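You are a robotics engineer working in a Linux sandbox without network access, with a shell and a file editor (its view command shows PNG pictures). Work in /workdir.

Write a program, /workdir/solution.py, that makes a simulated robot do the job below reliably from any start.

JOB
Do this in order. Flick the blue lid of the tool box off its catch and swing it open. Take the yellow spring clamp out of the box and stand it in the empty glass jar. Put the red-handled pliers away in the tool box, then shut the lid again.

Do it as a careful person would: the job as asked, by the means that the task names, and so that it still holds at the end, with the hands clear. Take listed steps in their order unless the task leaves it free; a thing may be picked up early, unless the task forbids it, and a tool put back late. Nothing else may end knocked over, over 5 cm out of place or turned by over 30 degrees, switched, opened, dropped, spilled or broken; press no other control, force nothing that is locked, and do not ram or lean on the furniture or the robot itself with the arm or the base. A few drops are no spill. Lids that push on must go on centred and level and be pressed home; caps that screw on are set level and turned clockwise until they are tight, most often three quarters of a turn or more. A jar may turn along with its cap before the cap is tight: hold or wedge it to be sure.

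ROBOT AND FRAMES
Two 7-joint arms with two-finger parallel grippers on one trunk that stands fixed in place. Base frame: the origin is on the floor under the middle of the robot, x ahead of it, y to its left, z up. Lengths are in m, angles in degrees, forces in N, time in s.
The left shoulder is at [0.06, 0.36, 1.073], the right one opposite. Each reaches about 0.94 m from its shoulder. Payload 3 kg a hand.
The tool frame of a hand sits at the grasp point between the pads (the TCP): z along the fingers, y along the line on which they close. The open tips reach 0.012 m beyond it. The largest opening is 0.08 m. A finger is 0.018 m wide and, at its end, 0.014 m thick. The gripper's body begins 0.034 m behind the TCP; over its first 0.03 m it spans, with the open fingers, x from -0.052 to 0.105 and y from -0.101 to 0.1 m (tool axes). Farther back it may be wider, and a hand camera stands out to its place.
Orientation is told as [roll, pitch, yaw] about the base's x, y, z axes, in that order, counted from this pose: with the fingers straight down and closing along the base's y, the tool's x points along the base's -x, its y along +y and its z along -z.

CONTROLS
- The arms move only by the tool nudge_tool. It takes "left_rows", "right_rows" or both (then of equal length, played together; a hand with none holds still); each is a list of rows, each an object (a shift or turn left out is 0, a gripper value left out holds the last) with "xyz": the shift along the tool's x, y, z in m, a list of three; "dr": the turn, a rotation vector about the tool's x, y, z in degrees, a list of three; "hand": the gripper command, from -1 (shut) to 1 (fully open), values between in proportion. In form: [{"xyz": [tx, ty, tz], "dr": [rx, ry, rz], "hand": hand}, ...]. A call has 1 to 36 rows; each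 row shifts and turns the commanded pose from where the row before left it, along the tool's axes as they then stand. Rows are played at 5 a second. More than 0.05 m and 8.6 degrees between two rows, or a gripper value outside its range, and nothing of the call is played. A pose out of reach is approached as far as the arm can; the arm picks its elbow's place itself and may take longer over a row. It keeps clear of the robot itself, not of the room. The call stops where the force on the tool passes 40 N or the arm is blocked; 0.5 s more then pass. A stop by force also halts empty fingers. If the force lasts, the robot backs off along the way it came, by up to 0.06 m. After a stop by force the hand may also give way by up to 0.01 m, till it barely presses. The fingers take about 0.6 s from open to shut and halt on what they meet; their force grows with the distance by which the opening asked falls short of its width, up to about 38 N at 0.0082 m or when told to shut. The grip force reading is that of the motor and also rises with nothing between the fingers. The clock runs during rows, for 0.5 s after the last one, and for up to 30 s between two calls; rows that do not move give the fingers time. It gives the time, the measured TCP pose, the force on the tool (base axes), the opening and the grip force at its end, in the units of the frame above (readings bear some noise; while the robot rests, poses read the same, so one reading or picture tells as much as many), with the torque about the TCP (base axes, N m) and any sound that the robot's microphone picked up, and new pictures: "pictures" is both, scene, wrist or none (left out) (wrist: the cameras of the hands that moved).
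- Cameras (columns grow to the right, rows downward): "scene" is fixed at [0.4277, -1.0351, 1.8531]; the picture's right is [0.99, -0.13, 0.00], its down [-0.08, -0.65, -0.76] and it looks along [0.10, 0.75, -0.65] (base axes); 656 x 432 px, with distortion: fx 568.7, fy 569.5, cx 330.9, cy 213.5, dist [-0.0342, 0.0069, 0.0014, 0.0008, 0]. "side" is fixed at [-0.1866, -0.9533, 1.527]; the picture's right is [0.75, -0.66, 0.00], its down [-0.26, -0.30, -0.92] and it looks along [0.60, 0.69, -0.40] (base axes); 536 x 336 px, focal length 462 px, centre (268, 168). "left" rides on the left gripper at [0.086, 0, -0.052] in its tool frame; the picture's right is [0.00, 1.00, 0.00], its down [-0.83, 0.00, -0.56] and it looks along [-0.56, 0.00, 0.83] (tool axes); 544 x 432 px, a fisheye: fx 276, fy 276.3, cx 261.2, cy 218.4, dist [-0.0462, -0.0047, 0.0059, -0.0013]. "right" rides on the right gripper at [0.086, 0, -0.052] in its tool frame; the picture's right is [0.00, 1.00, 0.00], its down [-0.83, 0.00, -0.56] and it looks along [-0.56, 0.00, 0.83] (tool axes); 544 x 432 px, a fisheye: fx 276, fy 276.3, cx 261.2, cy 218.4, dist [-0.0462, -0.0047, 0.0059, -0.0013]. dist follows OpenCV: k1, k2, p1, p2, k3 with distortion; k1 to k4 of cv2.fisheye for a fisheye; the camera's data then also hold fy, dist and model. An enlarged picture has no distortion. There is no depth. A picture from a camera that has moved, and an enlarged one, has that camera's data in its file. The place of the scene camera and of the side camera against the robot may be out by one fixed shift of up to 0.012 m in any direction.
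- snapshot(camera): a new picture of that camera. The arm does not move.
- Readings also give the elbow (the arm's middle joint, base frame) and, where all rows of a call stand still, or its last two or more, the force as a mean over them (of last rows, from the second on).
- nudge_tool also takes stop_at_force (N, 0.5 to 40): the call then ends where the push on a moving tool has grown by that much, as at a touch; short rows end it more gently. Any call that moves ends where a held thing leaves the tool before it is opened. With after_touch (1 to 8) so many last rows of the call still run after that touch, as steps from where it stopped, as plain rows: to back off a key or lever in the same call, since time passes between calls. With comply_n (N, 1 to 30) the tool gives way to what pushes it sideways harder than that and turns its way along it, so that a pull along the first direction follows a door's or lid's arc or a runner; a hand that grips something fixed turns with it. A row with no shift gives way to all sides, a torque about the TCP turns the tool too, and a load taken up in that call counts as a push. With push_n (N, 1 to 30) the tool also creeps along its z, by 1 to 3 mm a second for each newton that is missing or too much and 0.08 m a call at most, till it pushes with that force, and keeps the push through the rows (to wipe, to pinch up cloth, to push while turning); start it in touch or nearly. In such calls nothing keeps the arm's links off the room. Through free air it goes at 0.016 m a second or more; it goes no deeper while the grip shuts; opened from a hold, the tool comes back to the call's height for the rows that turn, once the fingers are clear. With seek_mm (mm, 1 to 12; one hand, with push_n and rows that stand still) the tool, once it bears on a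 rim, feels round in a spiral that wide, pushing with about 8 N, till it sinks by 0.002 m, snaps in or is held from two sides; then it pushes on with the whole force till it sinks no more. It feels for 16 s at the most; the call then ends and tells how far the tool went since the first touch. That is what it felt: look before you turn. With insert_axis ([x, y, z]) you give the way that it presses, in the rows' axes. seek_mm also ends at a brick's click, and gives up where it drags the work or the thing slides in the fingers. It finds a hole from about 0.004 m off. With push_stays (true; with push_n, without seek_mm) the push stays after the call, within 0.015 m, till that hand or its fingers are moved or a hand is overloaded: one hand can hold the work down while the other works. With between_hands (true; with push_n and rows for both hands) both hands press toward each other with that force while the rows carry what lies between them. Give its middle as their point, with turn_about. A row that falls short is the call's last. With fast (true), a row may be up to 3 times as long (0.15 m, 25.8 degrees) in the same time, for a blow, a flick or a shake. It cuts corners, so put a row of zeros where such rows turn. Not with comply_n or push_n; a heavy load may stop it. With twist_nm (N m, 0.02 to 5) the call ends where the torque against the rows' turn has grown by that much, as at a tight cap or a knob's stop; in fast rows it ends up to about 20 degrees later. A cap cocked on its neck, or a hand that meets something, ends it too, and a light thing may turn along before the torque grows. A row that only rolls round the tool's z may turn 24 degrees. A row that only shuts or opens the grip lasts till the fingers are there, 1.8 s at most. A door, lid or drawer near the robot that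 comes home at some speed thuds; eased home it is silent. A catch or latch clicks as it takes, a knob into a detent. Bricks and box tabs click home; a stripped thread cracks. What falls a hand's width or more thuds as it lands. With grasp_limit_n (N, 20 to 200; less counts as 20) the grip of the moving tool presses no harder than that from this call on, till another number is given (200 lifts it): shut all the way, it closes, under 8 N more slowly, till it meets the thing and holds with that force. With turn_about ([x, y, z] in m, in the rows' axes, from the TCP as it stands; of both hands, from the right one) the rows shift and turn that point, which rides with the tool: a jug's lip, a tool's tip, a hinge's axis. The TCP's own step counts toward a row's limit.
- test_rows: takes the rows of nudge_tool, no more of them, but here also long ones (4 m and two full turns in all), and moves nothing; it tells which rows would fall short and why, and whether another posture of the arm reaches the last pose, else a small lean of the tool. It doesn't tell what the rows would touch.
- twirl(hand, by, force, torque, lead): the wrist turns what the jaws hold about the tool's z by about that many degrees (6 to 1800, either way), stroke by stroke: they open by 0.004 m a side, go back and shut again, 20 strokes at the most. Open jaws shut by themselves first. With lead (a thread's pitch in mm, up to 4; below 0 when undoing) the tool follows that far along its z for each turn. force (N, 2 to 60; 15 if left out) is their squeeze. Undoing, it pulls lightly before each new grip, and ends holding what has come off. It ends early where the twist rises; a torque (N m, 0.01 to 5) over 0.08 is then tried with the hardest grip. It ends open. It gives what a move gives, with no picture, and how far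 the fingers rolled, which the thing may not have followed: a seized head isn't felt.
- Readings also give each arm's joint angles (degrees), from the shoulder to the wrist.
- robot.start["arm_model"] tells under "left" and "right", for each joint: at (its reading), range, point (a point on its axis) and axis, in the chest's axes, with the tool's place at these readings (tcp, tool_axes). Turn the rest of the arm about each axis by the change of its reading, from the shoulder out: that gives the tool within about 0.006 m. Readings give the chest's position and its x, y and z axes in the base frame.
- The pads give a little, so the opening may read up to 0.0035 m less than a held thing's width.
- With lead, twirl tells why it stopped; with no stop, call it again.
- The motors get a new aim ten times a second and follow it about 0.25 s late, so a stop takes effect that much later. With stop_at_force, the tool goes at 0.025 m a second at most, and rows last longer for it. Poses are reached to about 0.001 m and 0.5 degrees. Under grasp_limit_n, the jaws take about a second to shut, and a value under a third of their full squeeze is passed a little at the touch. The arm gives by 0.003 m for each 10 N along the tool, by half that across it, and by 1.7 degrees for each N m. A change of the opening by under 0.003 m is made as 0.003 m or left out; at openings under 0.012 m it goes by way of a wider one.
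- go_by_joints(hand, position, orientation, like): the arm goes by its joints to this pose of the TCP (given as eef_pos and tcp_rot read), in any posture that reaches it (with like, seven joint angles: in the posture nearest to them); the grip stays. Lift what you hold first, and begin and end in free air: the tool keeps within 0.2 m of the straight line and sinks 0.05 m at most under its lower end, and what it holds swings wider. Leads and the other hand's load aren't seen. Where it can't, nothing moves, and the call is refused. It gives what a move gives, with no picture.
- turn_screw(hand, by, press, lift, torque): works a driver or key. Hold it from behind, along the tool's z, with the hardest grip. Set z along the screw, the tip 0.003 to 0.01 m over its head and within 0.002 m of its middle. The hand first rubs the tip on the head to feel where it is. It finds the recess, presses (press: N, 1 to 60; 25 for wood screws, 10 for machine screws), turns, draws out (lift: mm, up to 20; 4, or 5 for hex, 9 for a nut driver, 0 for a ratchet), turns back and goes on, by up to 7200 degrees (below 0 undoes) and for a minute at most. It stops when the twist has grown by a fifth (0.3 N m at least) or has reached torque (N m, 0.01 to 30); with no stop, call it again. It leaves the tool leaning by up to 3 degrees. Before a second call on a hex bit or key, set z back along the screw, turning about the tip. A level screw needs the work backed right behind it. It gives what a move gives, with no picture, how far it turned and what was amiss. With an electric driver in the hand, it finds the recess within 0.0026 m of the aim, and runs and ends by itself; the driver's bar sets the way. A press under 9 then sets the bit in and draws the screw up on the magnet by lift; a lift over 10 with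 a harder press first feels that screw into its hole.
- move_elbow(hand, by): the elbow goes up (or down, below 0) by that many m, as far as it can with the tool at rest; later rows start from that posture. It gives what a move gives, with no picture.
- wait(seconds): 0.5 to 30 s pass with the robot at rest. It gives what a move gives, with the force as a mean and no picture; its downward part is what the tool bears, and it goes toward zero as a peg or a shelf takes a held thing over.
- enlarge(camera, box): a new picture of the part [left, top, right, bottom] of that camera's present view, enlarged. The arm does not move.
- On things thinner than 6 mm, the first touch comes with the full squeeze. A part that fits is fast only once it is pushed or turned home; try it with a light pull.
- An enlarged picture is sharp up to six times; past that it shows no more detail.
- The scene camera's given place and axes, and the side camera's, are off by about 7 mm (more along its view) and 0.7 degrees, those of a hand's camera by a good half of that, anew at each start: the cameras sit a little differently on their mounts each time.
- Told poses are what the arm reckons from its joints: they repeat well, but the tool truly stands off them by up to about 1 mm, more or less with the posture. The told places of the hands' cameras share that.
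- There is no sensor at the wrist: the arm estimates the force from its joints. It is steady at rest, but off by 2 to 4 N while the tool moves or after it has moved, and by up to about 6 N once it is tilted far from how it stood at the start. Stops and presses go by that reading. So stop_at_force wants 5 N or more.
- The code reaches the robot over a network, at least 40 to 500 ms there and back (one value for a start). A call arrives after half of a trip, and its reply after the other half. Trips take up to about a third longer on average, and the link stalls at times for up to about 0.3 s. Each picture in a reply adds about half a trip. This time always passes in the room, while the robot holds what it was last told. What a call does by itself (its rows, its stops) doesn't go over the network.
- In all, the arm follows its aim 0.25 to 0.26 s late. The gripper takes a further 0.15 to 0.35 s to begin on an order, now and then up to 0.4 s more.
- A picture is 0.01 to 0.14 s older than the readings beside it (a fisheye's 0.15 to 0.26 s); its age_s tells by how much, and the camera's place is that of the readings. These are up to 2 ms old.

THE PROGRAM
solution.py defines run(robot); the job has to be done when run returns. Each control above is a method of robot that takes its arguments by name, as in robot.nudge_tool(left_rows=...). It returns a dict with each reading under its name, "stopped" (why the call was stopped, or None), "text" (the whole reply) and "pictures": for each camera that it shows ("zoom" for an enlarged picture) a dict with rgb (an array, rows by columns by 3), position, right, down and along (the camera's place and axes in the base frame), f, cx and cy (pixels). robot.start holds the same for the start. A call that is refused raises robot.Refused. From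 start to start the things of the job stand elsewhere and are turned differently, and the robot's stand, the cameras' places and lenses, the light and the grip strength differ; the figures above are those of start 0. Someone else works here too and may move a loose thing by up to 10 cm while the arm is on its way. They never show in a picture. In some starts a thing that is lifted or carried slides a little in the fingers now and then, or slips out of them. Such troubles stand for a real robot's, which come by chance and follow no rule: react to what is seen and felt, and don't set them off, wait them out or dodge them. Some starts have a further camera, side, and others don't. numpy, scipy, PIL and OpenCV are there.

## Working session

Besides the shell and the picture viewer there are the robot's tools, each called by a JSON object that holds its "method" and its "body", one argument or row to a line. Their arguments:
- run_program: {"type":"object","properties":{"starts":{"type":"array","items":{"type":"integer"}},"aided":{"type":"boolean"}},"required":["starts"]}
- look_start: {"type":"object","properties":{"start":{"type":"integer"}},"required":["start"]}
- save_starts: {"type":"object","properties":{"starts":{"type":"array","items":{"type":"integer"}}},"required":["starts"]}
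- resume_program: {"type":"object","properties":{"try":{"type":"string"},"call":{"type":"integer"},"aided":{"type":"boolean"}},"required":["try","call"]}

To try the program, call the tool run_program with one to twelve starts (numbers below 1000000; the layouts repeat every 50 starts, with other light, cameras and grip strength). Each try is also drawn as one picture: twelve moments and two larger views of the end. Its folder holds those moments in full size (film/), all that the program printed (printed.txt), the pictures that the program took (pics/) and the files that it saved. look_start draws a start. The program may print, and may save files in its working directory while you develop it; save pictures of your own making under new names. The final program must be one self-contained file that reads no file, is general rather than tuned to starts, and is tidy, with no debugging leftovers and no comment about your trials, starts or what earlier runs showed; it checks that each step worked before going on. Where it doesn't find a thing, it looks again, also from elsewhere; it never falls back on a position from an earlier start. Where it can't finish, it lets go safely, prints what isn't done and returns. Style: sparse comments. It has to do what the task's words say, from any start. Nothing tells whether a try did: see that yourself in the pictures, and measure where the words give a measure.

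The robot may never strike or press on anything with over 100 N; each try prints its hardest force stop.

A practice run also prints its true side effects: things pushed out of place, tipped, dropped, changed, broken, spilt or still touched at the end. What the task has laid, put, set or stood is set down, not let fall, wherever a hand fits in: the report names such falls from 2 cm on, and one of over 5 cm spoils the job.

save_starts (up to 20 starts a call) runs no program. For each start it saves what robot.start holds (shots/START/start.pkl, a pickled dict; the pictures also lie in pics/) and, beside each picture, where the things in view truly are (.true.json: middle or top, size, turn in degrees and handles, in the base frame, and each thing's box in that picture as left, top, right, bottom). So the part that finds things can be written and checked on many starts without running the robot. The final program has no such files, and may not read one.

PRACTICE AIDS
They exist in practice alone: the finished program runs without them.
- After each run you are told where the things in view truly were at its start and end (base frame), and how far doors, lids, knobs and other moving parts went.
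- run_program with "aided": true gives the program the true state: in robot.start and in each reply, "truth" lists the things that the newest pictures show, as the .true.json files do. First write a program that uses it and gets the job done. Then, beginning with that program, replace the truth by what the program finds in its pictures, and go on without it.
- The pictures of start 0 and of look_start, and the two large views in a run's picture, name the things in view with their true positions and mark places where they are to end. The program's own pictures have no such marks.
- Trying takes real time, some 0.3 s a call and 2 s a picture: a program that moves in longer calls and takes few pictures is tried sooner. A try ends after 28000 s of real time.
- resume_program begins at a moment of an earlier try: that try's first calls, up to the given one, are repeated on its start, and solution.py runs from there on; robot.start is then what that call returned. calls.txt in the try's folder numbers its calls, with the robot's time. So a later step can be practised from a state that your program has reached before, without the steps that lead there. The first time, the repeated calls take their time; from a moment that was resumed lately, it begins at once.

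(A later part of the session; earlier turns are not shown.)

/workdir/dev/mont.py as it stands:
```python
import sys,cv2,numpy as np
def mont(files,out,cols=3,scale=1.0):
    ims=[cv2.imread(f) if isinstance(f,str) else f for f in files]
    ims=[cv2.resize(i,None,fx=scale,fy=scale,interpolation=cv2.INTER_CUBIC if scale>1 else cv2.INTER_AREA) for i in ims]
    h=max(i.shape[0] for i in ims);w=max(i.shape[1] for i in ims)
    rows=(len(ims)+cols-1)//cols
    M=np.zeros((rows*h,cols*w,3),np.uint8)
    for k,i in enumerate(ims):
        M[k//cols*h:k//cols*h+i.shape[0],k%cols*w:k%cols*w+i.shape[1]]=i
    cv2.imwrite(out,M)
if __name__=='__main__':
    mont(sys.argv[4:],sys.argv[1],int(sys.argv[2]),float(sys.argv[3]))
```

View /workdir/pics/m.png

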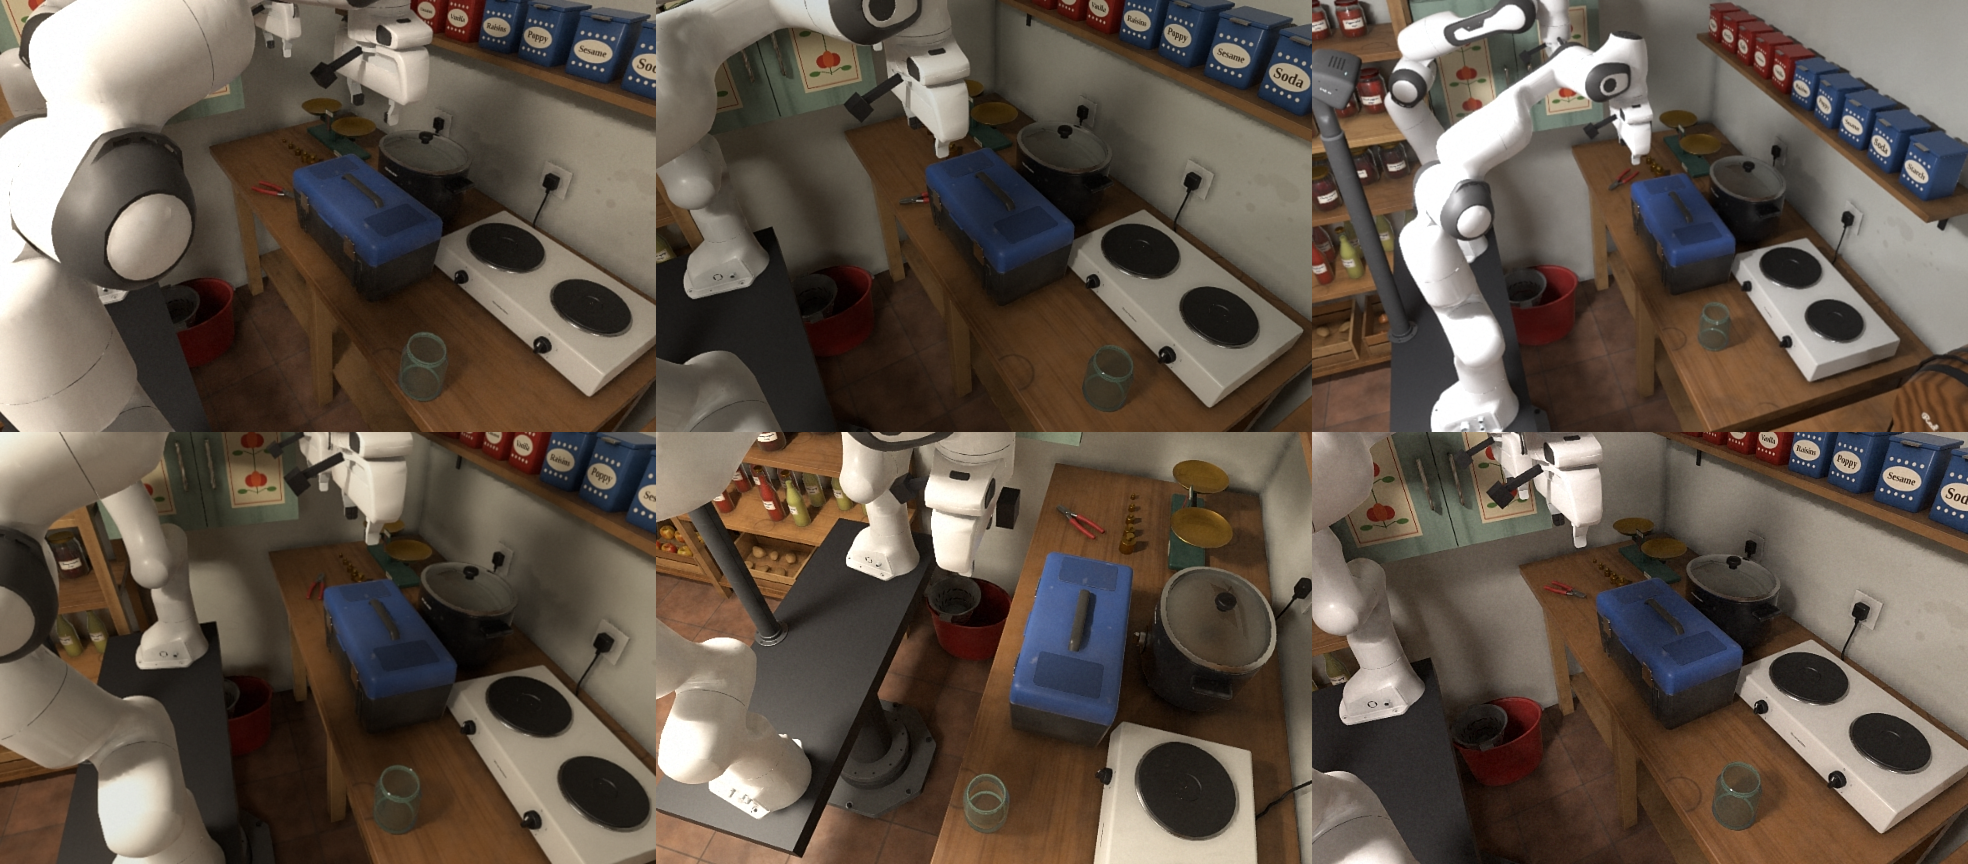

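View /workdir/pics/m2.png

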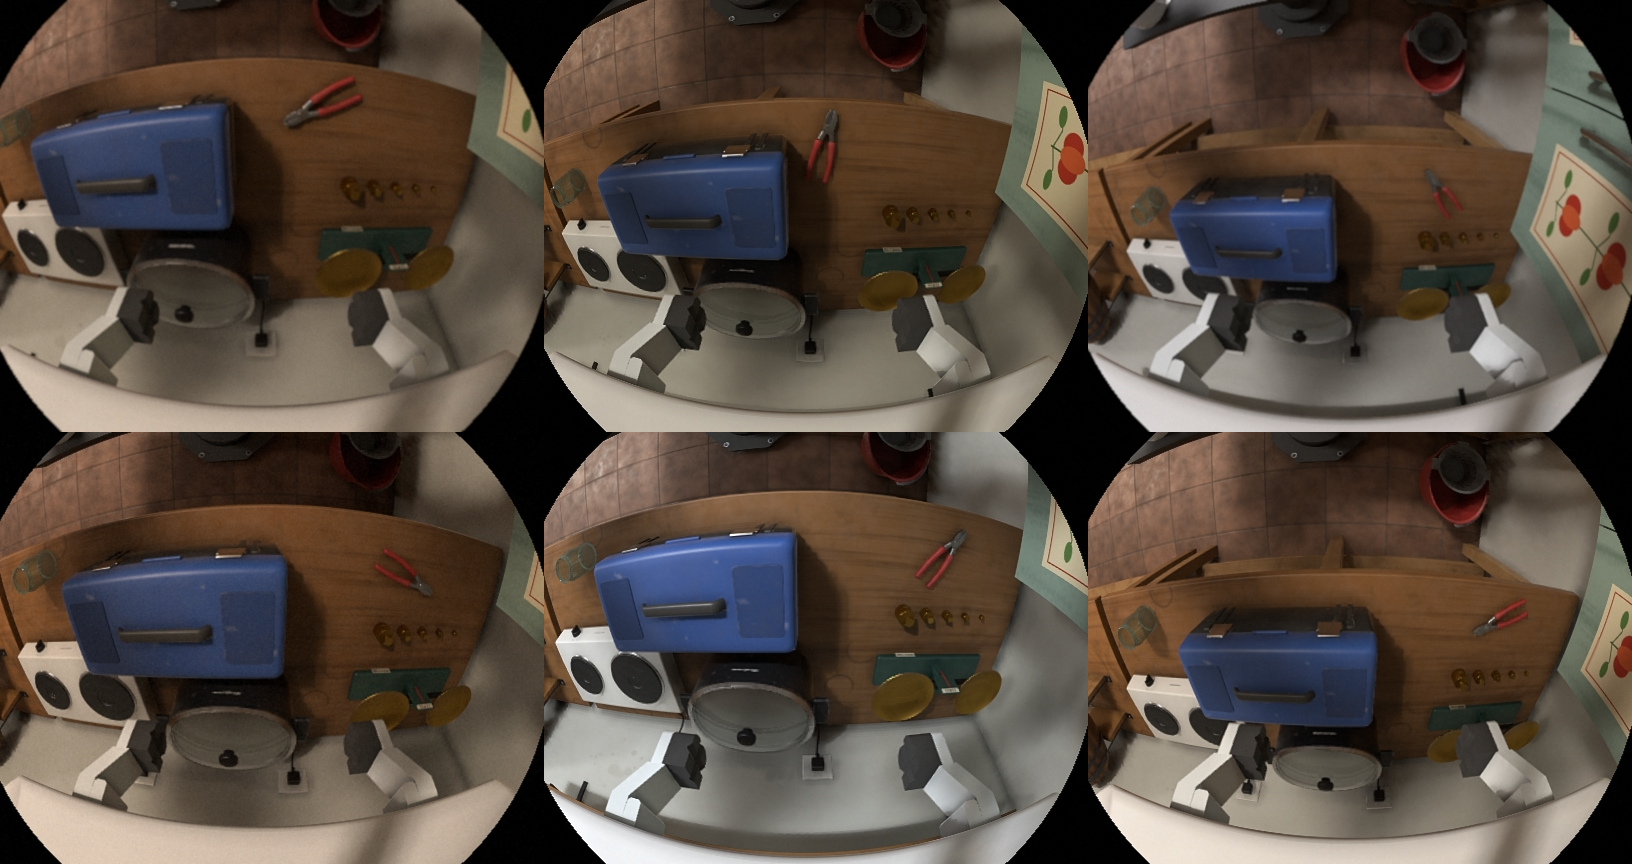

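```bash
cd /workdir; python3 dev/mont.py pics/m.png 2 1.3 shots/43/pics/000_{scene,side,left,right}.png; python3 -c "
import pickle,json,glob
d=pickle.load(open('shots/43/start.pkl','rb'));print(d['text'])
T={}
for f in glob.glob('shots/43/pics/*.true.json'):
    for t in json.load(open(f))['things']: T[t['name']]=t
for t in T.values(): print(t)
for s in range(50):
    d=pickle.load(open(f'shots/{s}/start.pkl','rb'))
    p=d['pictures']
    print(s,[ (k,p[k]['rgb'].shape[:2],round(p[k]['f'])) for k in p if k!='side'],p['scene']['position'])
" | cut -c1-250 | head -45
```

```text
clock: 0.0
left_eef_pos: [0.3294, -0.0657, 1.3918]
left_tcp_rot: [0.0, 0.0, 0.0]
left_ft_force: [0.0, 0.0, 0.0]
left_wrist_torque: [0.0, 0.0, 0.0]
left_opening: 0.08
left_finger_force: 0.1
left_joint angles: [55.2, 0.3, 2.5, 69.4, 0.0, 110.3, 57.7]
left_elbow: [0.105, 0.2891, 1.3888]
right_eef_pos: [0.3829, -0.5429, 1.316]
right_tcp_rot: [0.0, 0.0, 0.1]
right_ft_force: [0.0, 0.0, 0.0]
right_wrist_torque: [0.0, 0.0, 0.0]
right_opening: 0.08
right_finger_force: 0.1
right_joint angles: [-21.2, -30.1, -5.6, 111.9, -2.8, 98.1, -26.6]
right_elbow: [-0.024, -0.3359, 1.388]
chest position: [0.0001, 0.0001, 1.073]
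chest axes: [[1.0, 0.0, 0.0], [0.0, 1.0, 0.0], [0.0, 0.0, 1.0]]
{'name': 'tool box lid', 'centre': [0.515, -0.445, 0.987], 'handles': [[0.441, -0.37, 0.95]], 'moves': 'turns', 'axis': [0.71, 0.71, 0.0], 'pivot': [0.591, -0.52, 0.944], 'now': -0.0, 'shut_open': [0.0, 105.0], 'box': [30, 93, 193, 277]}
{'name': 'preserving jar', 'centre': [0.125, -0.807, 0.876], 'size': [0.086, 0.084, 0.112], 'yaw': -148.0, 'tilt': 0, 'foot_top_z': [0.82, 0.932], 'box': [-18, 40, 36, 105]}
{'name': 'pliers', 'centre': [0.87, -0.046, 0.828], 'size': [0.173, 0.04, 0.016], 'yaw': -176.0, 'tilt': 1, 'foot_top_z': [0.818, 0.837], 'handles': [[0.911, -0.051, 0.827]], 'box': [261, 251, 276, 289]}
{'name': 'poppy tin', 'centre': [0.711, -0.83, 1.357], 'size': [0.095, 0.085, 0.115], 'yaw': -140.0, 'tilt': 0, 'foot_top_z': [1.3, 1.415], 'box': [-22, 319, 11, 375]}
{'name': 'sesame tin', 'centre': [0.624, -0.918, 1.357], 'size': [0.095, 0.085, 0.115], 'yaw': -130.0, 'tilt': 0, 'foot_top_z': [1.3, 1.415]}
{'name': 'poppy tin lid', 'centre': [0.71, -0.829, 1.42], 'handles': [[0.678, -0.79, 1.42]], 'moves': 'turns', 'axis': [0.77, 0.64, 0.0], 'pivot': [0.74, -0.865, 1.416], 'now': -0.0, 'shut_open': [0.0, 105.0]}
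0 [('scene', (432, 656), 569), ('right', (432, 544), 276), ('left', (432, 544), 276)] [ 0.4277 -1.0351  1.8531]
1 [('scene', (432, 656), 424), ('right', (432, 544), 276), ('left', (432, 544), 276)] [ 0.1734 -0.6878  1.5735]
2 [('scene', (432, 656), 448), ('right', (432, 544), 276), ('left', (432, 544), 276)] [ 0.2316 -0.7619  1.6638]
3 [('scene', (432, 656), 569), ('right', (432, 544), 276), ('left', (432, 544), 276)] [ 0.147  -1.3614  2.0384]
4 [('scene', (432, 656), 569), ('right', (432, 544), 276), ('left', (432, 544), 276)] [ 0.1915 -1.0842  1.8268]
5 [('scene', (432, 656), 513), ('right', (432, 544), 276), ('left', (432, 544), 276)] [ 0.2614 -0.5797  1.8278]
6 [('scene', (432, 656), 449), ('right', (432, 544), 276), ('left', (432, 544), 276)] [ 0.1491 -0.6955  1.6687]
7 [('scene', (432, 656), 358), ('right', (432, 544), 276), ('left', (432, 544), 276)] [0.6125 0.4942 1.9192]
8 [('scene', (432, 656), 433), ('right', (432, 544), 276), ('left', (432, 544), 276)] [ 0.2992 -0.7097  1.5894]
9 [('scene', (432, 656), 569), ('right', (432, 544), 276), ('left', (432, 544), 276)] [ 0.0946 -0.8643  1.8345]
10 [('scene', (432, 656), 378), ('right', (432, 544), 276), ('left', (432, 544), 276)] [0.6391 0.647  1.688 ]
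11 [('scene', (432, 656), 569), ('right', (432, 544), 276), ('left', (432, 544), 276)] [ 0.4209 -1.2096  1.7832]
12 [('scene', (432, 656), 543), ('right', (432, 544), 276), ('left', (432, 544), 276)] [0.5077 0.0026 2.0002]
13 [('scene', (432, 656), 545), ('right', (432, 544), 276), ('left', (432, 544), 276)] [ 0.2484 -0.6843  1.8061]
14 [('scene', (432, 656), 524), ('right', (432, 544), 276), ('left', (432, 544), 276)] [0.1196 0.5399 1.7886]
15 [('scene', (432, 656), 429), ('right', (432, 544), 276), ('left', (432, 544), 276)] [ 0.2647 -0.6775  1.6683]
16 [('scene', (432, 656), 569), ('right', (432, 544), 276), ('left', (432, 544), 276)] [ 0.1541 -1.1222  1.8592]
17 [('scene', (432, 656), 569), ('right', (432, 544), 276), ('left', (432, 544), 276)] [ 0.3376 -0.8976  1.9302]
18 [('scene', (432, 656), 468), ('right', (432, 544), 276), ('left', (432, 544), 276)] [ 0.3137 -0.6753  1.6186]
19 [('scene', (432, 656), 459), ('right', (432, 544), 276), ('left', (432, 544), 276)] [0.1915 0.5433 1.5905]
```

View /workdir/pics/m.png

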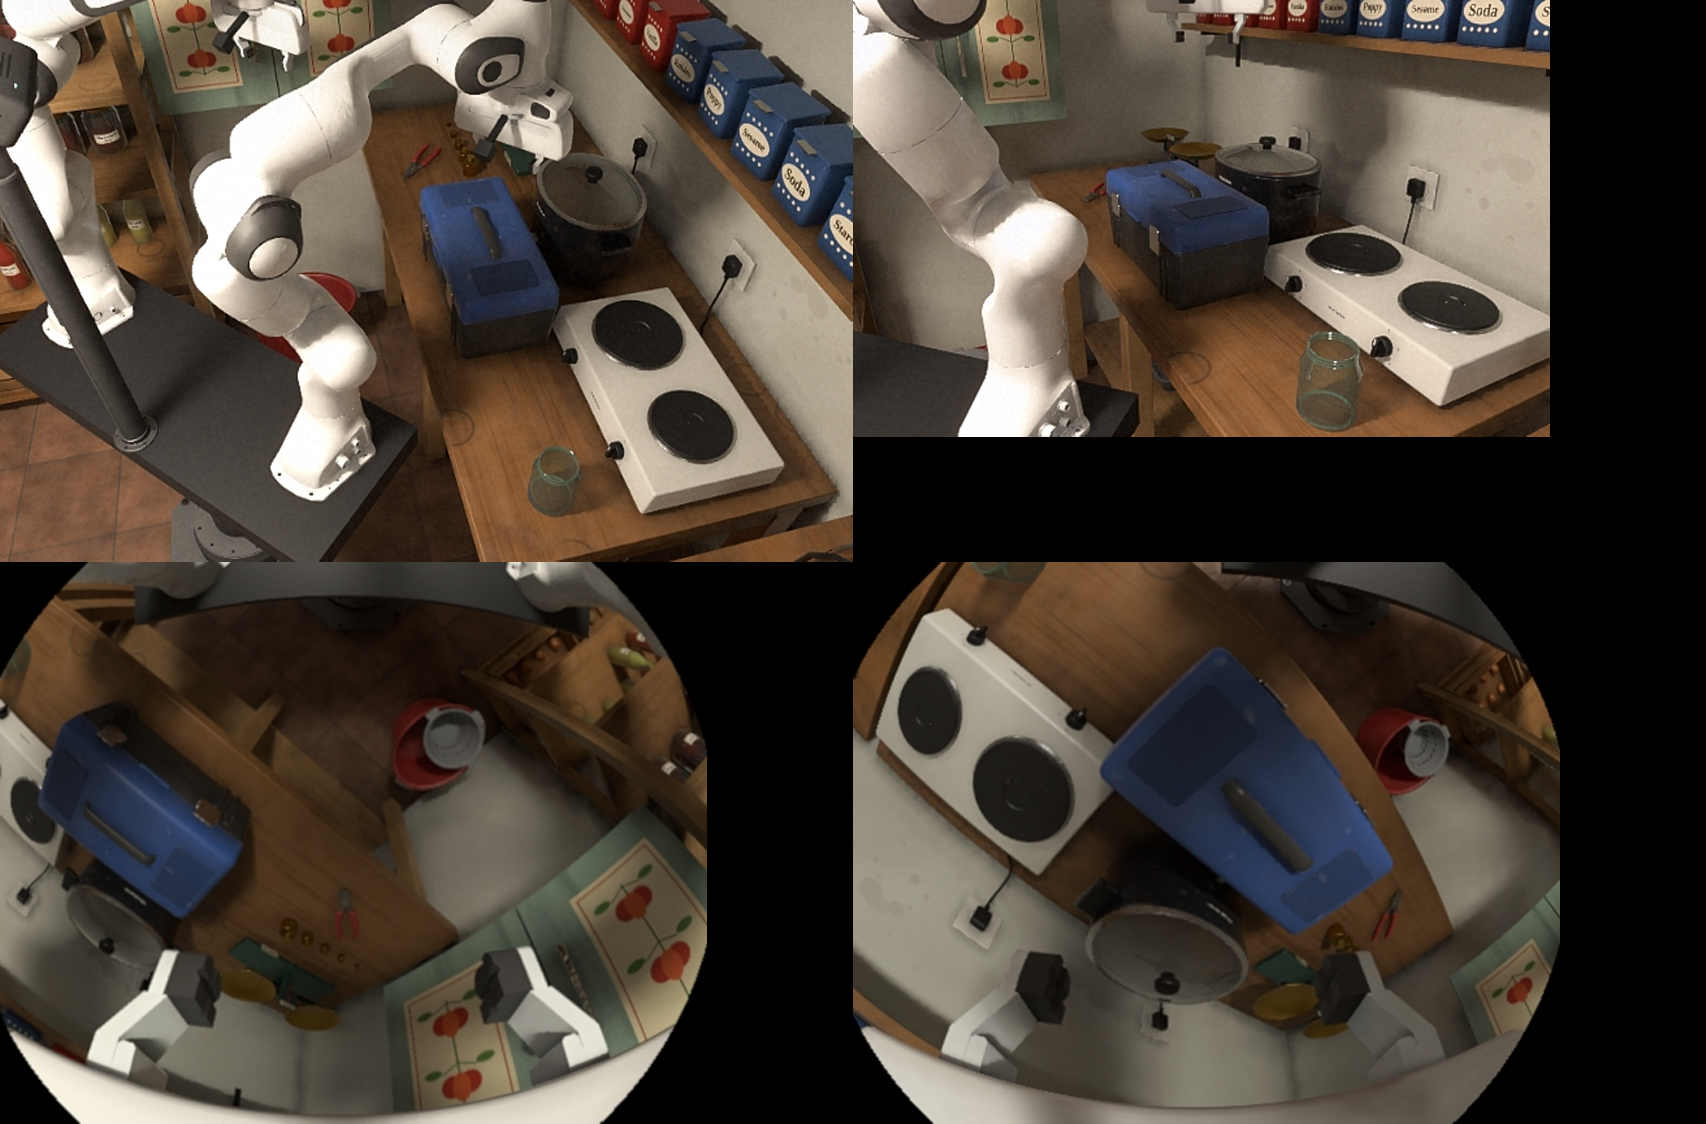

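```bash
cd /workdir; cat > dev/base0.py <<'E'
import pickle
import numpy as np, cv2
from scipy.spatial.transform import Rotation as Rot
R0=np.diag([-1.,1,-1])
def rpy(r,p,y): return Rot.from_euler('xyz',[r,p,y],degrees=True).as_matrix()@R0
def to_rpy(R): return Rot.from_matrix(R@R0).as_euler('xyz',degrees=True)
class Rig:
    def __init__(s,robot):
        s.r=robot; s.last=robot.start; s.n=0; s.st=dict(robot.start)
    def take(s,r):
        s.last=r; s.st.update(r); return r
    def pose(s,h): return np.array(s.st[h+'_eef_pos']),rpy(*s.st[h+'_tcp_rot'])
    def rows(s,h,way,step=0.03,ang=7,hand=None):
        p,R=s.pose(h); rows=[]
        for q,Q in way:
            q=np.array(q,float); Q=R if Q is None else Q
            rv=Rot.from_matrix(R.T@Q).as_rotvec(degrees=True)
            n=max(1,int(np.ceil(max(np.linalg.norm(q-p)/step,np.linalg.norm(rv)/ang))))
            d=(q-p)/n; dR=Rot.from_rotvec(rv/n,degrees=True).as_matrix()
            for i in range(n):
                row={'xyz':(R.T@d).tolist(),'dr':(rv/n).tolist()}
                if hand is not None: row['hand']=hand
                rows.append(row); R=R@dR
            p=q
        return rows
    def go(s,h,*way,step=0.03,ang=7,hand=None,quiet=False,**kw):
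        rows=s.rows(h,way,step,ang,hand)
        for i in range(0,len(rows),36):
            r=s.take(s.r.nudge_tool(**{h+'_rows':rows[i:i+36]},**kw))
            if r['stopped']: break
        if not quiet: s.say(h)
        return r
    def say(s,h):
        r=s.last
        print(h,r['clock'],r[h+'_eef_pos'],r[h+'_tcp_rot'],'F',r[h+'_ft_force'],'op',r[h+'_opening'],r[h+'_finger_force'],'q',r[h+'_joint angles'],r['stopped'],r.get('sound',''))
    def grip(s,h,v,**kw):
        r=s.take(s.r.nudge_tool(**{h+'_rows':[{'hand':v}]*2},**kw)); s.say(h); return r
    def snap(s,c,name):
        r=s.r.snapshot(camera=c); p=r['pictures'][c]
        pickle.dump((p,r.get('truth')),open(f'{name}.pkl','wb')); return p
    def zoom(s,c,box,name):
        r=s.r.enlarge(camera=c,box=box); p=r['pictures']['zoom']
        pickle.dump((p,r.get('truth')),open(f'{name}.pkl','wb')); return p
E
cat > dev/e1.py <<'E'
def run(robot):
    g=Rig(robot)
    print(robot.start.get('truth'))
    g.go('right',([0.45,-0.1,1.15],rpy(0,0,0)))
    print(g.last['text']); print(list(g.last))
    g.go('right',([0.47,0.0,1.03],rpy(0,-10,0)))
    g.snap('right','a')
    g.zoom('right',[180,100,360,240],'az')
    g.go('right',([0.52,0.0,0.93],rpy(0,-40,0)))
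    g.snap('right','b')
    g.zoom('right',[180,150,360,290],'bz')
    g.grip('right',-1)
    g.snap('right','c')
    g.snap('scene','d')
    g.snap('side','e')
    g.go('right',([0.45,0.0,1.03],rpy(0,-10,0)),([0.45,-0.3,1.1],rpy(0,0,0)),([0.55,-0.37,1.05],rpy(0,0,0)),hand=1)
    g.snap('right','f')
    g.go('left',([0.55,0.34,1.0],rpy(0,0,0)),hand=1)
    g.snap('left','g')
    g.snap('scene','h')
E
cat dev/base0.py dev/e1.py > solution.py
```

```text
(no output)
```

{"method": "run_program", "body": {
  "starts": [0],
  "aided": true
}}

```text
start 0: the program ran to its end; ended at 26 s after 16 calls; force stops 0; side effects: none; picture: runs/004_start0/film.png
truly, at the start (base frame, m): tool box lid middle [0.679, 0.0, 0.987], turned to -0.0 degrees (shut 0.0, open 105.0); preserving jar middle [0.61, -0.373, 0.876], turned -143.0 degrees; pliers middle [0.56, 0.346, 0.828], turned 86.0 degrees; cheese safe right door middle [0.439, 0.57, 1.3], turned to 0.0 degrees (shut 0.0, open 95.0)
truly, at the end (base frame, m): tool box lid middle [0.679, 0.0, 0.987], turned to -0.0 degrees (shut 0.0, open 105.0); preserving jar middle [0.61, -0.373, 0.876], turned -143.0 degrees; pliers middle [0.56, 0.346, 0.828], turned 86.0 degrees; 500 g brass weight middle [0.78, 0.452, 0.847], turned -90.0 degrees; left hot plate heat dial middle [0.793, -0.265, 0.863], turned to 210.0 degrees (shut 210.0, open 0.0); right hot plate heat dial middle [0.793, -0.495, 0.863], turned to 210.0 degrees (shut 210.0, open 0.0); 200 g brass weight middle [0.78, 0.514, 0.84], turned -90.0 degrees; jam table lid drawer middle [0.759, 0.271, 0.715], slid to 0.0 (shut 0.0, open 0.352); 100 g brass weight middle [0.78, 0.576, 0.836], turned -90.0 degrees; tool box middle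 [0.68, 0.0, 0.881], turned -90.0 degrees; cheese safe right door middle [0.439, 0.57, 1.3], turned to 0.0 degrees (shut 0.0, open 95.0); jam table band drawer middle [0.759, -0.419, 0.715], slid to 0.0 (shut 0.0, open 0.352); slow cooker heat dial middle [0.833, 0.09, 0.872], turned to 210.0 degrees (shut 210.0, open 0.0); 50 g brass weight middle [0.78, 0.638, 0.833], turned -90.0 degrees; balance weights pan middle [0.95, 0.452, 0.931], turned to -0.0 degrees (shut -9.0, open 9.0); hot plate middle [0.934, -0.38, 0.862], turned -90.0 degrees
truly, parts that move: tool box lid turns from 0 (shut) to 105 (open) degrees: -0 at the start, -0 to -0 on the way, -0 at the end; cheese safe right door turns from 0 (shut) to 95 (open) degrees: 0 at the start, 0 to 0 on the way, 0 at the end; slow cooker heat dial turns from 210 (shut) to 0 (open) degrees: 210 at the start, 210 to 210 on the way, 210 at the end; jam table spoon drawer slides from 0 (shut) to 352 (open) mm: 0 at the start, 0 to 0 on the way, 0 at the end; left hot plate heat dial turns from 210 (shut) to 0 (open) degrees: 210 at the start, 210 to 210 on the way, 210 at the end; jam table lid drawer slides from 0 (shut) to 352 (open) mm: 0 at the start, 0 to 0 on the way, 0 at the end; right hot plate heat dial turns from 210 (shut) to 0 (open) degrees: 210 at the start, 210 to 210 on the way, 210 at the end; jam table band drawer slides from 0 (shut) to 352 (open) mm: 0 at the start, 0 to 0 on the way, 0 at the end
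size': [0.086, 0.084, 0.112], 'yaw': -143.0, 'tilt': 0, 'foot_top_z': [0.82, 0.932]}, {'name': 'pliers', 'centre': [0.56, 0.346, 0.828], 'size': [0.173, 0.04, 0.016], 'yaw': 86.0, 'tilt': 1, 'foot_top_z': [0.818, 0.837], 'handles': [[0.55, 0.306, 0.827]]}, {'name': 'cheese safe right door', 'centre': [0.439, 0.57, 1.3], 'handles': [[0.33, 0.533, 1.25]], 'moves': 'turns', 'axis': [0.0, 0.0, 1.0], 'pivot': [0.587, 0.562, 1.05], 'now': 0.0, 'shut_open': [0.0, 95.0]}]
right 2.4 [0.4497, -0.0992, 1.1502] [-0.1, 0.0, -0.1] F [0.2, -1.4, 0.5] op 0.0801 0.0 q [12.1, -17.3, 19.5, 124.5, 5.9, 72.1, 29.0] None 
clock: 2.4
left_eef_pos: [0.5027, 0.1797, 1.3775]
left_tcp_rot: [0.0, 0.0, -0.1]
left_ft_force: [-0.6, -0.7, -0.4]
left_wrist_torque: [0.01, -0.16, 0.06]
left_opening: 0.0801
left_finger_force: 0.1
left_joint angles: [16.3, -6.7, 5.2, 80.3, 0.6, 106.4, 21.6]
left_elbow: [0.101, 0.34, 1.3959]
right_eef_pos: [0.4497, -0.0992, 1.1502]
right_tcp_rot: [-0.1, 0.0, -0.1]
right_ft_force: [0.2, -1.4, 0.5]
right_wrist_torque: [0.24, -0.19, 0.0]
right_opening: 0.0801
right_finger_force: 0.0
right_joint angles: [12.1, -17.3, 19.5, 124.5, 5.9, 72.1, 29.0]
right_elbow: [0.0349, -0.3369, 1.3979]
right joints allow a turn about the tool's z of: [130.0, -240.0]
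chest position: [-0.0002, -0.0002, 1.073]
chest axes: [[1.0, 0.0, 0.0001], [0.0, 1.0, 0.0001], [-0.0001, -0.0001, 1.0]]
['stopped', 'text', 'clock', 'left_eef_pos', 'left_tcp_rot', 'left_ft_force', 'left_wrist_torque', 'left_opening', 'left_finger_force', 'left_joint angles', 'left_elbow', 'right_eef_pos', 'right_tcp_rot', 'right_ft_force', 'right_wrist_torque', 'right_opening', 'right_finger_force', 'right_joint angles', 'right_elbow', "right joints allow a turn about the tool's z of", 'chest position', 'chest axes', 'truth', 'pictures']
right 4.7 [0.4696, -0.0001, 1.0295] [0.1, -9.9, -0.1] F [-0.5, -0.2, 0.0] op 0.0801 0.0 q [13.8, -1.3, 28.9, 128.4, -8.4, 45.6, 48.3] None 
right 8.4 [0.5204, 0.0004, 0.9307] [0.1, -40.4, 0.1] F [-1.3, 1.8, 2.3] op 0.0801 0.1 q [19.4, 13.3, 19.8, 129.8, -84.6, 27.5, 112.4] None 
right 12.0 [0.5203, 0.0002, 0.9305] [0.0, -40.2, 0.2] F [-1.2, 1.8, 2.1] op 0.0 27.4 q [19.3, 13.2, 19.8, 129.9, -84.3, 27.5, 112.0] None 
right 19.6 [0.5502, -0.371, 1.0508] [-0.1, 0.1, 0.0] F [-1.5, -0.2, -0.1] op 0.0797 0.0 q [2.3, -8.3, -3.5, 131.3, -0.7, 57.1, -0.8] None 
left 24.1 [0.5492, 0.3395, 0.9991] [0.0, 0.0, -0.1] F [-0.7, -0.3, 0.5] op 0.0801 0.0 q [7.9, -4.5, -5.5, 135.3, -0.5, 49.2, 2.6] None
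```

```bash
cd /workdir; ls -R runs/004_start0 | head -70; cat runs/004_start0/calls.txt | cut -c1-200; python3 dev/mont.py pics/m.png 3 1.1 $(ls runs/004_start0/pics/*.png | grep -v 000_)
```

```text
runs/004_start0:
a.pkl
az.pkl
b.pkl
bz.pkl
c.pkl
calls.txt
d.pkl
e.pkl
f.pkl
film
film.png
g.pkl
h.pkl
pics
printed.txt
solution.py

runs/004_start0/film:
00_0s.png
01_5s.png
02_5s.png
03_12s.png
04_13s.png
05_13s.png
06_20s.png
07_20s.png
08_25s.png
09_25s.png
10_25s.png
11_26s.png

runs/004_start0/pics:
000_left.json
000_left.png
000_right.json
000_right.png
000_scene.json
000_scene.png
000_side.json
000_side.png
003_right.json
003_right.png
005_zoom.json
005_zoom.png
007_right.json
007_right.png
008_zoom.json
008_zoom.png
011_right.json
011_right.png
012_scene.json
012_scene.png
013_side.json
013_side.png
016_right.json
016_right.png
018_left.json
018_left.png
020_scene.json
020_scene.png
1 2.4 s nudge_tool
2 4.7 s nudge_tool
3 5.3 s snapshot
4 6.1 s enlarge
5 8.4 s nudge_tool
6 9.0 s snapshot
7 9.7 s enlarge
8 12.0 s nudge_tool
9 12.6 s snapshot
10 13.3 s snapshot
11 14.1 s snapshot
12 19.6 s nudge_tool
13 20.1 s snapshot
14 24.1 s nudge_tool
15 24.7 s snapshot
16 25.4 s snapshot
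```

View /workdir/pics/m.png

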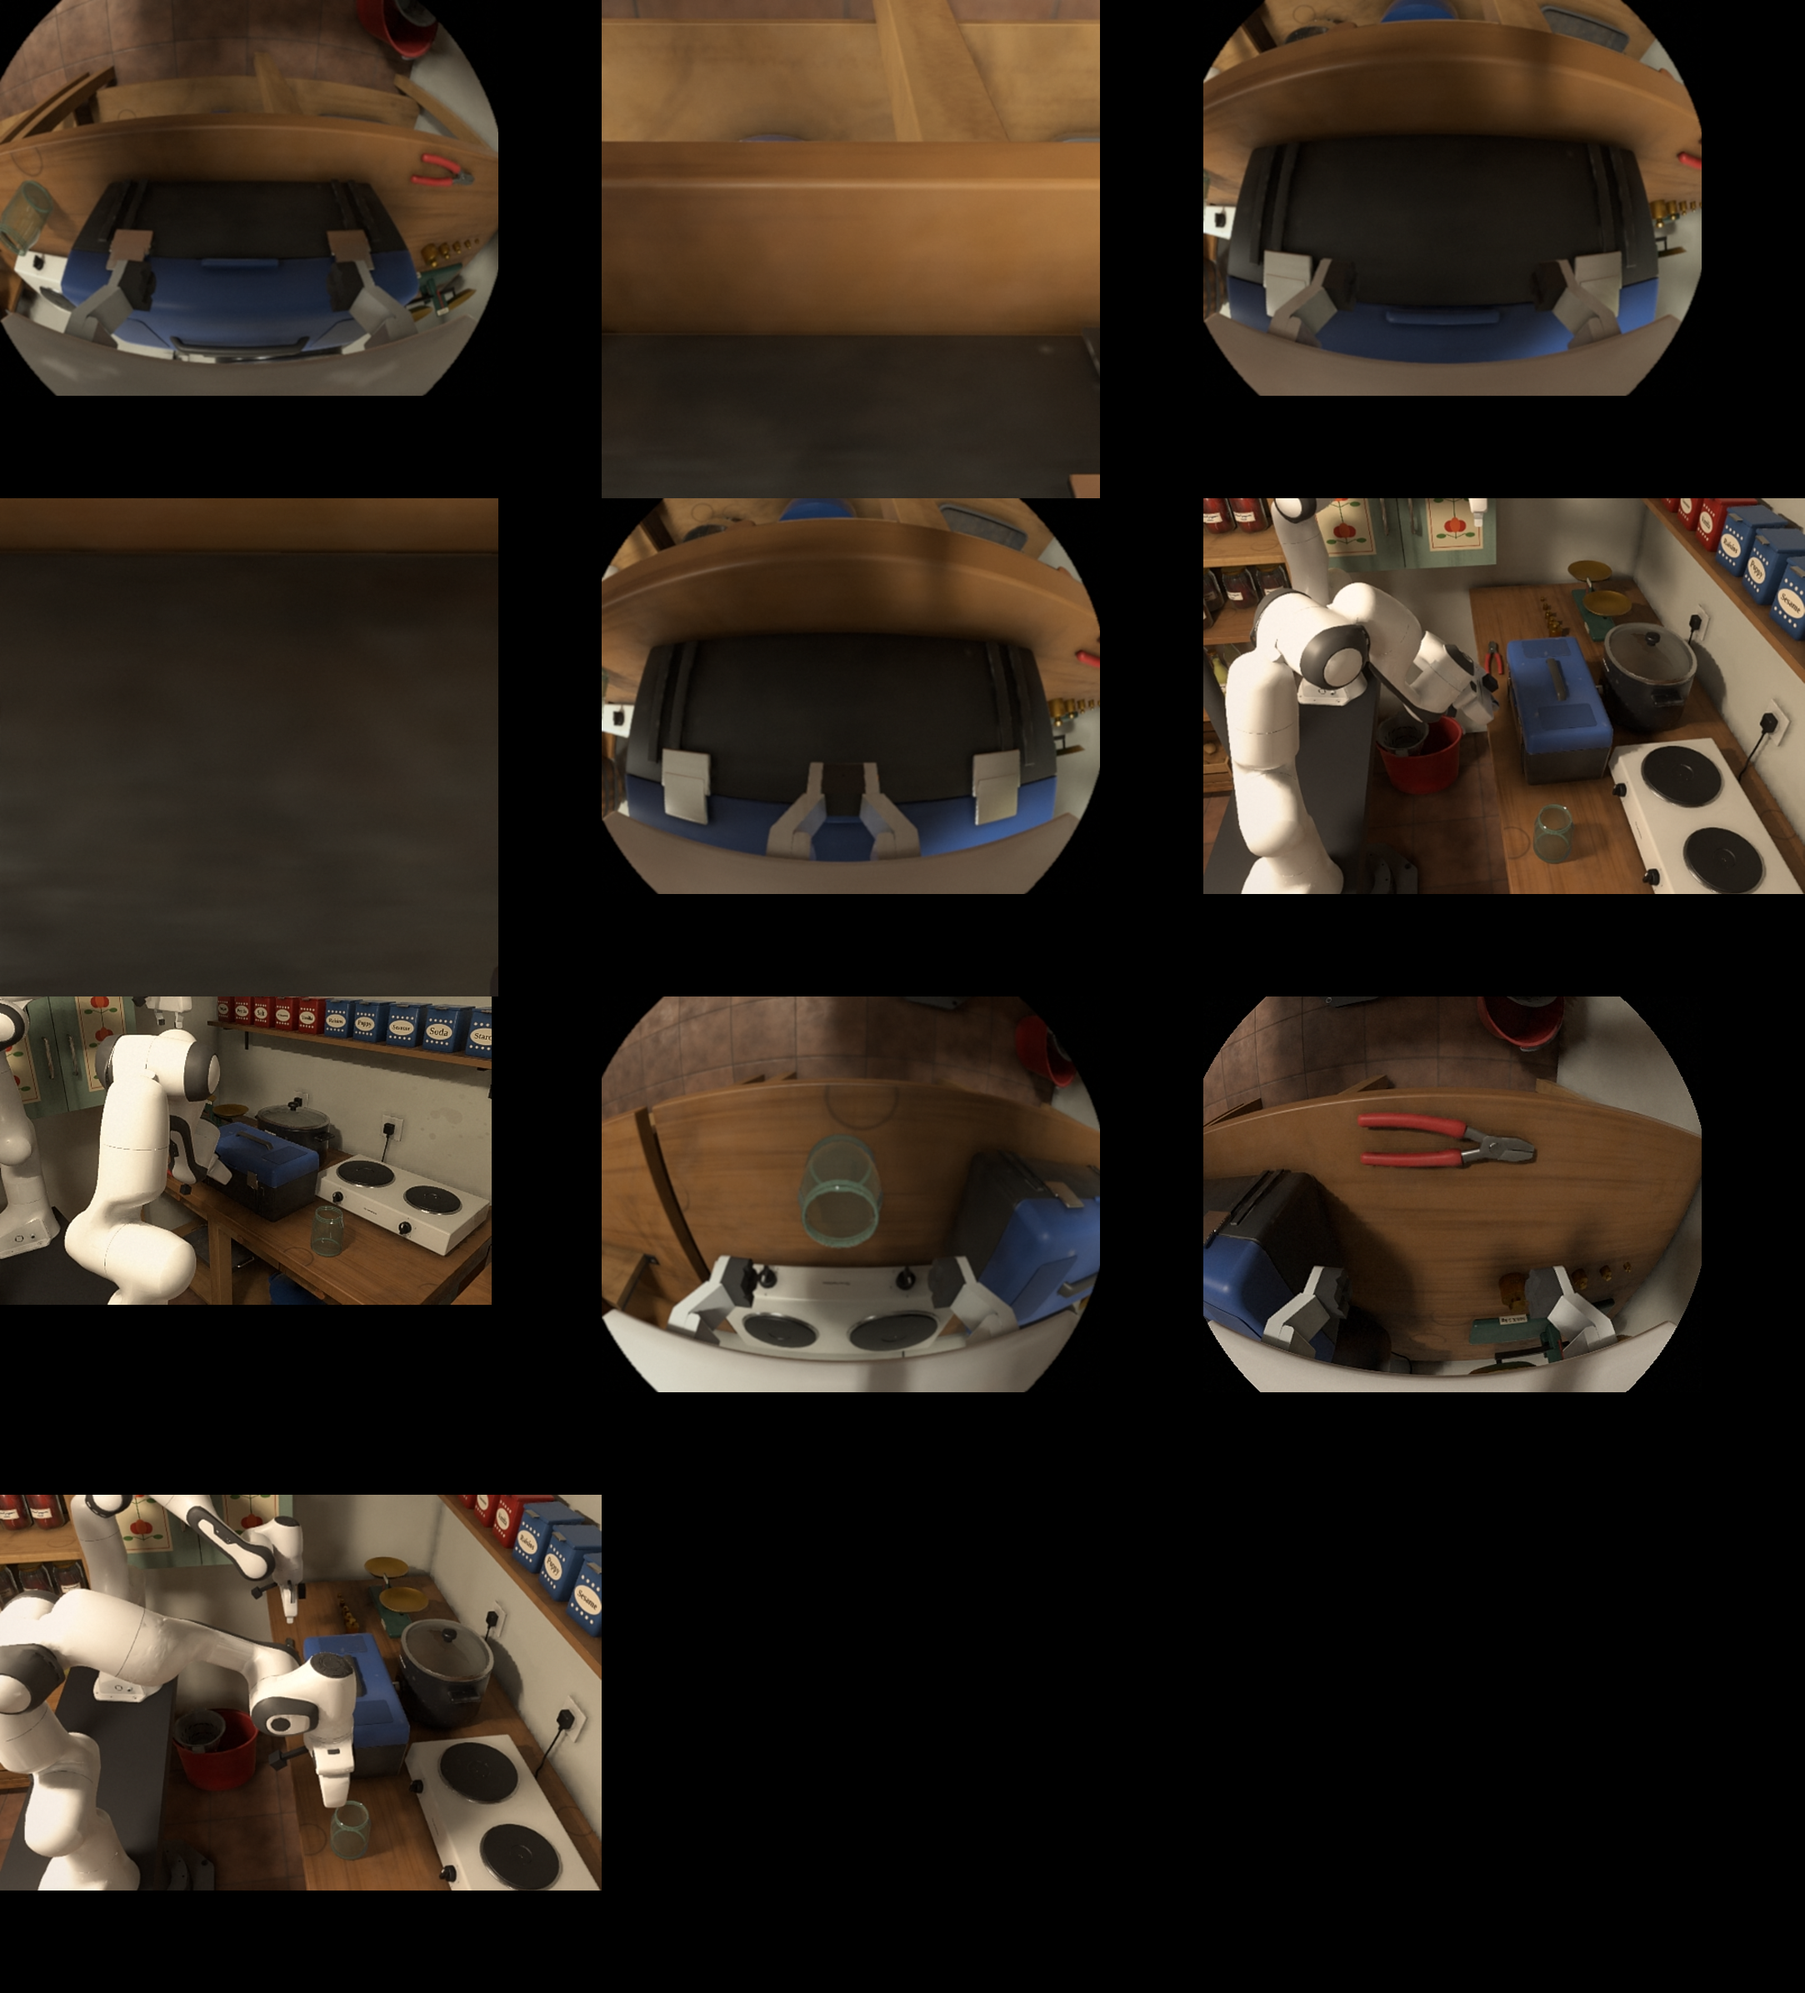

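```bash
cd /workdir; cat > dev/cam.py <<'E'
import numpy as np, cv2, pickle, json
class Cam:
    def __init__(s,p):
        s.rgb=p['rgb']; s.pos=np.array(p['position'],float)
        A=np.array([p['right'],p['down'],p['along']],float)
        u,_,v=np.linalg.svd(A); s.A=u@v
        s.f=np.array([p['f'],p.get('fy',p['f'])],float); s.c=np.array([p['cx'],p['cy']],float)
        s.model=p.get('model'); s.k=np.array(p.get('dist',[0]*5),float)
    def project(s,P):
        X=(np.asarray(P,float)-s.pos)@s.A.T; k=s.k
        if s.model=='fisheye':
            r=np.hypot(X[...,0],X[...,1])+1e-12; t=np.arctan2(r,X[...,2]); t2=t*t
            d=t*(1+t2*(k[0]+t2*(k[1]+t2*(k[2]+t2*k[3]))))
            return X[...,:2]*(d/r)[...,None]*s.f+s.c
        x=X[...,:2]/np.maximum(X[...,2:],1e-3)
        if s.model:
            a,b=x[...,0],x[...,1]; r2=np.minimum(a*a+b*b,2); m=1+r2*(k[0]+r2*(k[1]+r2*k[4]))
            x=np.stack([a*m+2*k[2]*a*b+k[3]*(r2+2*a*a),b*m+k[2]*(r2+2*b*b)+2*k[3]*a*b],-1)
        return x*s.f+s.c
    def rays(s,uv):
        x=(np.asarray(uv,float)-s.c)/s.f; k=s.k
        if s.model=='fisheye':
            d=np.hypot(x[...,0],x[...,1])+1e-12; t=d.copy()
            for _ in range(8):
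                t2=t*t; t=d/(1+t2*(k[0]+t2*(k[1]+t2*(k[2]+t2*k[3]))))
            v=np.concatenate([x*(np.sin(t)/d)[...,None],np.cos(t)[...,None]],-1)
        else:
            y=x.copy()
            if s.model:
                for _ in range(8):
                    a,b=y[...,0],y[...,1]; r2=a*a+b*b; m=1+r2*(k[0]+r2*(k[1]+r2*k[4]))
                    y=np.stack([(x[...,0]-2*k[2]*a*b-k[3]*(r2+2*a*a))/m,(x[...,1]-k[2]*(r2+2*b*b)-2*k[3]*a*b)/m],-1)
            v=np.concatenate([y,np.ones_like(y[...,:1])],-1); v/=np.linalg.norm(v,axis=-1,keepdims=True)
        return v@s.A
    def on_plane(s,uv,val,ax=2):
        d=s.rays(uv); return s.pos+d*((val-s.pos[ax])/d[...,ax])[...,None]
def load(path):
    p=json.load(open(path.replace('.png','.json'))); p['rgb']=cv2.imread(path)[...,::-1].copy(); return Cam(p)
def tri(*obs):
    A=np.zeros((3,3));b=np.zeros(3)
    for c,uv in obs:
        d=c.rays(uv);M=np.eye(3)-np.outer(d,d);A+=M;b+=M@c.pos
    P=np.linalg.solve(A,b);return P,[np.round(c.project(P)-uv,1) for c,uv in obs]
def ortho(c,o,ex,ey,w,h,res):
    g=np.array(o)+np.arange(int(w/res))[None,:,None]*res*np.array(ex)+np.arange(int(h/res))[:,None,None]*res*np.array(ey)
    uv=c.project(g).astype(np.float32)
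    return cv2.remap(c.rgb,uv[...,0],uv[...,1],cv2.INTER_CUBIC)
def grid(im,x0,dx,y0,dy,res,step=0.02,gain=1):
    im=np.clip(im[...,::-1].astype(float)*gain,0,255).astype(np.uint8).copy()
    for v in np.arange(np.ceil(min(x0,x0+dx*im.shape[1]*res)/step)*step,max(x0,x0+dx*im.shape[1]*res),step):
        u=int(round((v-x0)*dx/res)); cv2.line(im,(u,0),(u,8),(0,255,255),1); cv2.putText(im,'%d'%round(v*1000),(u-10,20),0,0.35,(0,255,255))
        for w in np.arange(np.ceil(min(y0,y0+dy*im.shape[0]*res)/step)*step,max(y0,y0+dy*im.shape[0]*res),step):
            cv2.circle(im,(u,int(round((w-y0)*dy/res))),1,(0,255,255),-1)
    for v in np.arange(np.ceil(min(y0,y0+dy*im.shape[0]*res)/step)*step,max(y0,y0+dy*im.shape[0]*res),step):
        u=int(round((v-y0)*dy/res)); cv2.putText(im,'%d'%round(v*1000),(2,u+4),0,0.35,(0,255,255))
    return im
E
cat > /tmp/a.py <<'E'
import sys; sys.path.insert(0,'dev')
from cam import *
from mont import mont
ims=[]
for n in ['003_right','011_right']:
    c=load(f'runs/004_start0/pics/{n}.png'); print(c.pos)
    ims.append(grid(ortho(c,[0.58,0.23,1.03],[0,-1,0],[0,0,-1],0.46,0.24,0.0004),0.23,-1,1.03,-1,0.0004,gain=2))
mont(ims,'pics/m.png',1)
E
python3 /tmp/a.py
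```

```text
[ 3.7540e-01 -7.0000e-04  1.0658e+00]
[ 4.205e-01 -2.000e-04  9.143e-01]
```

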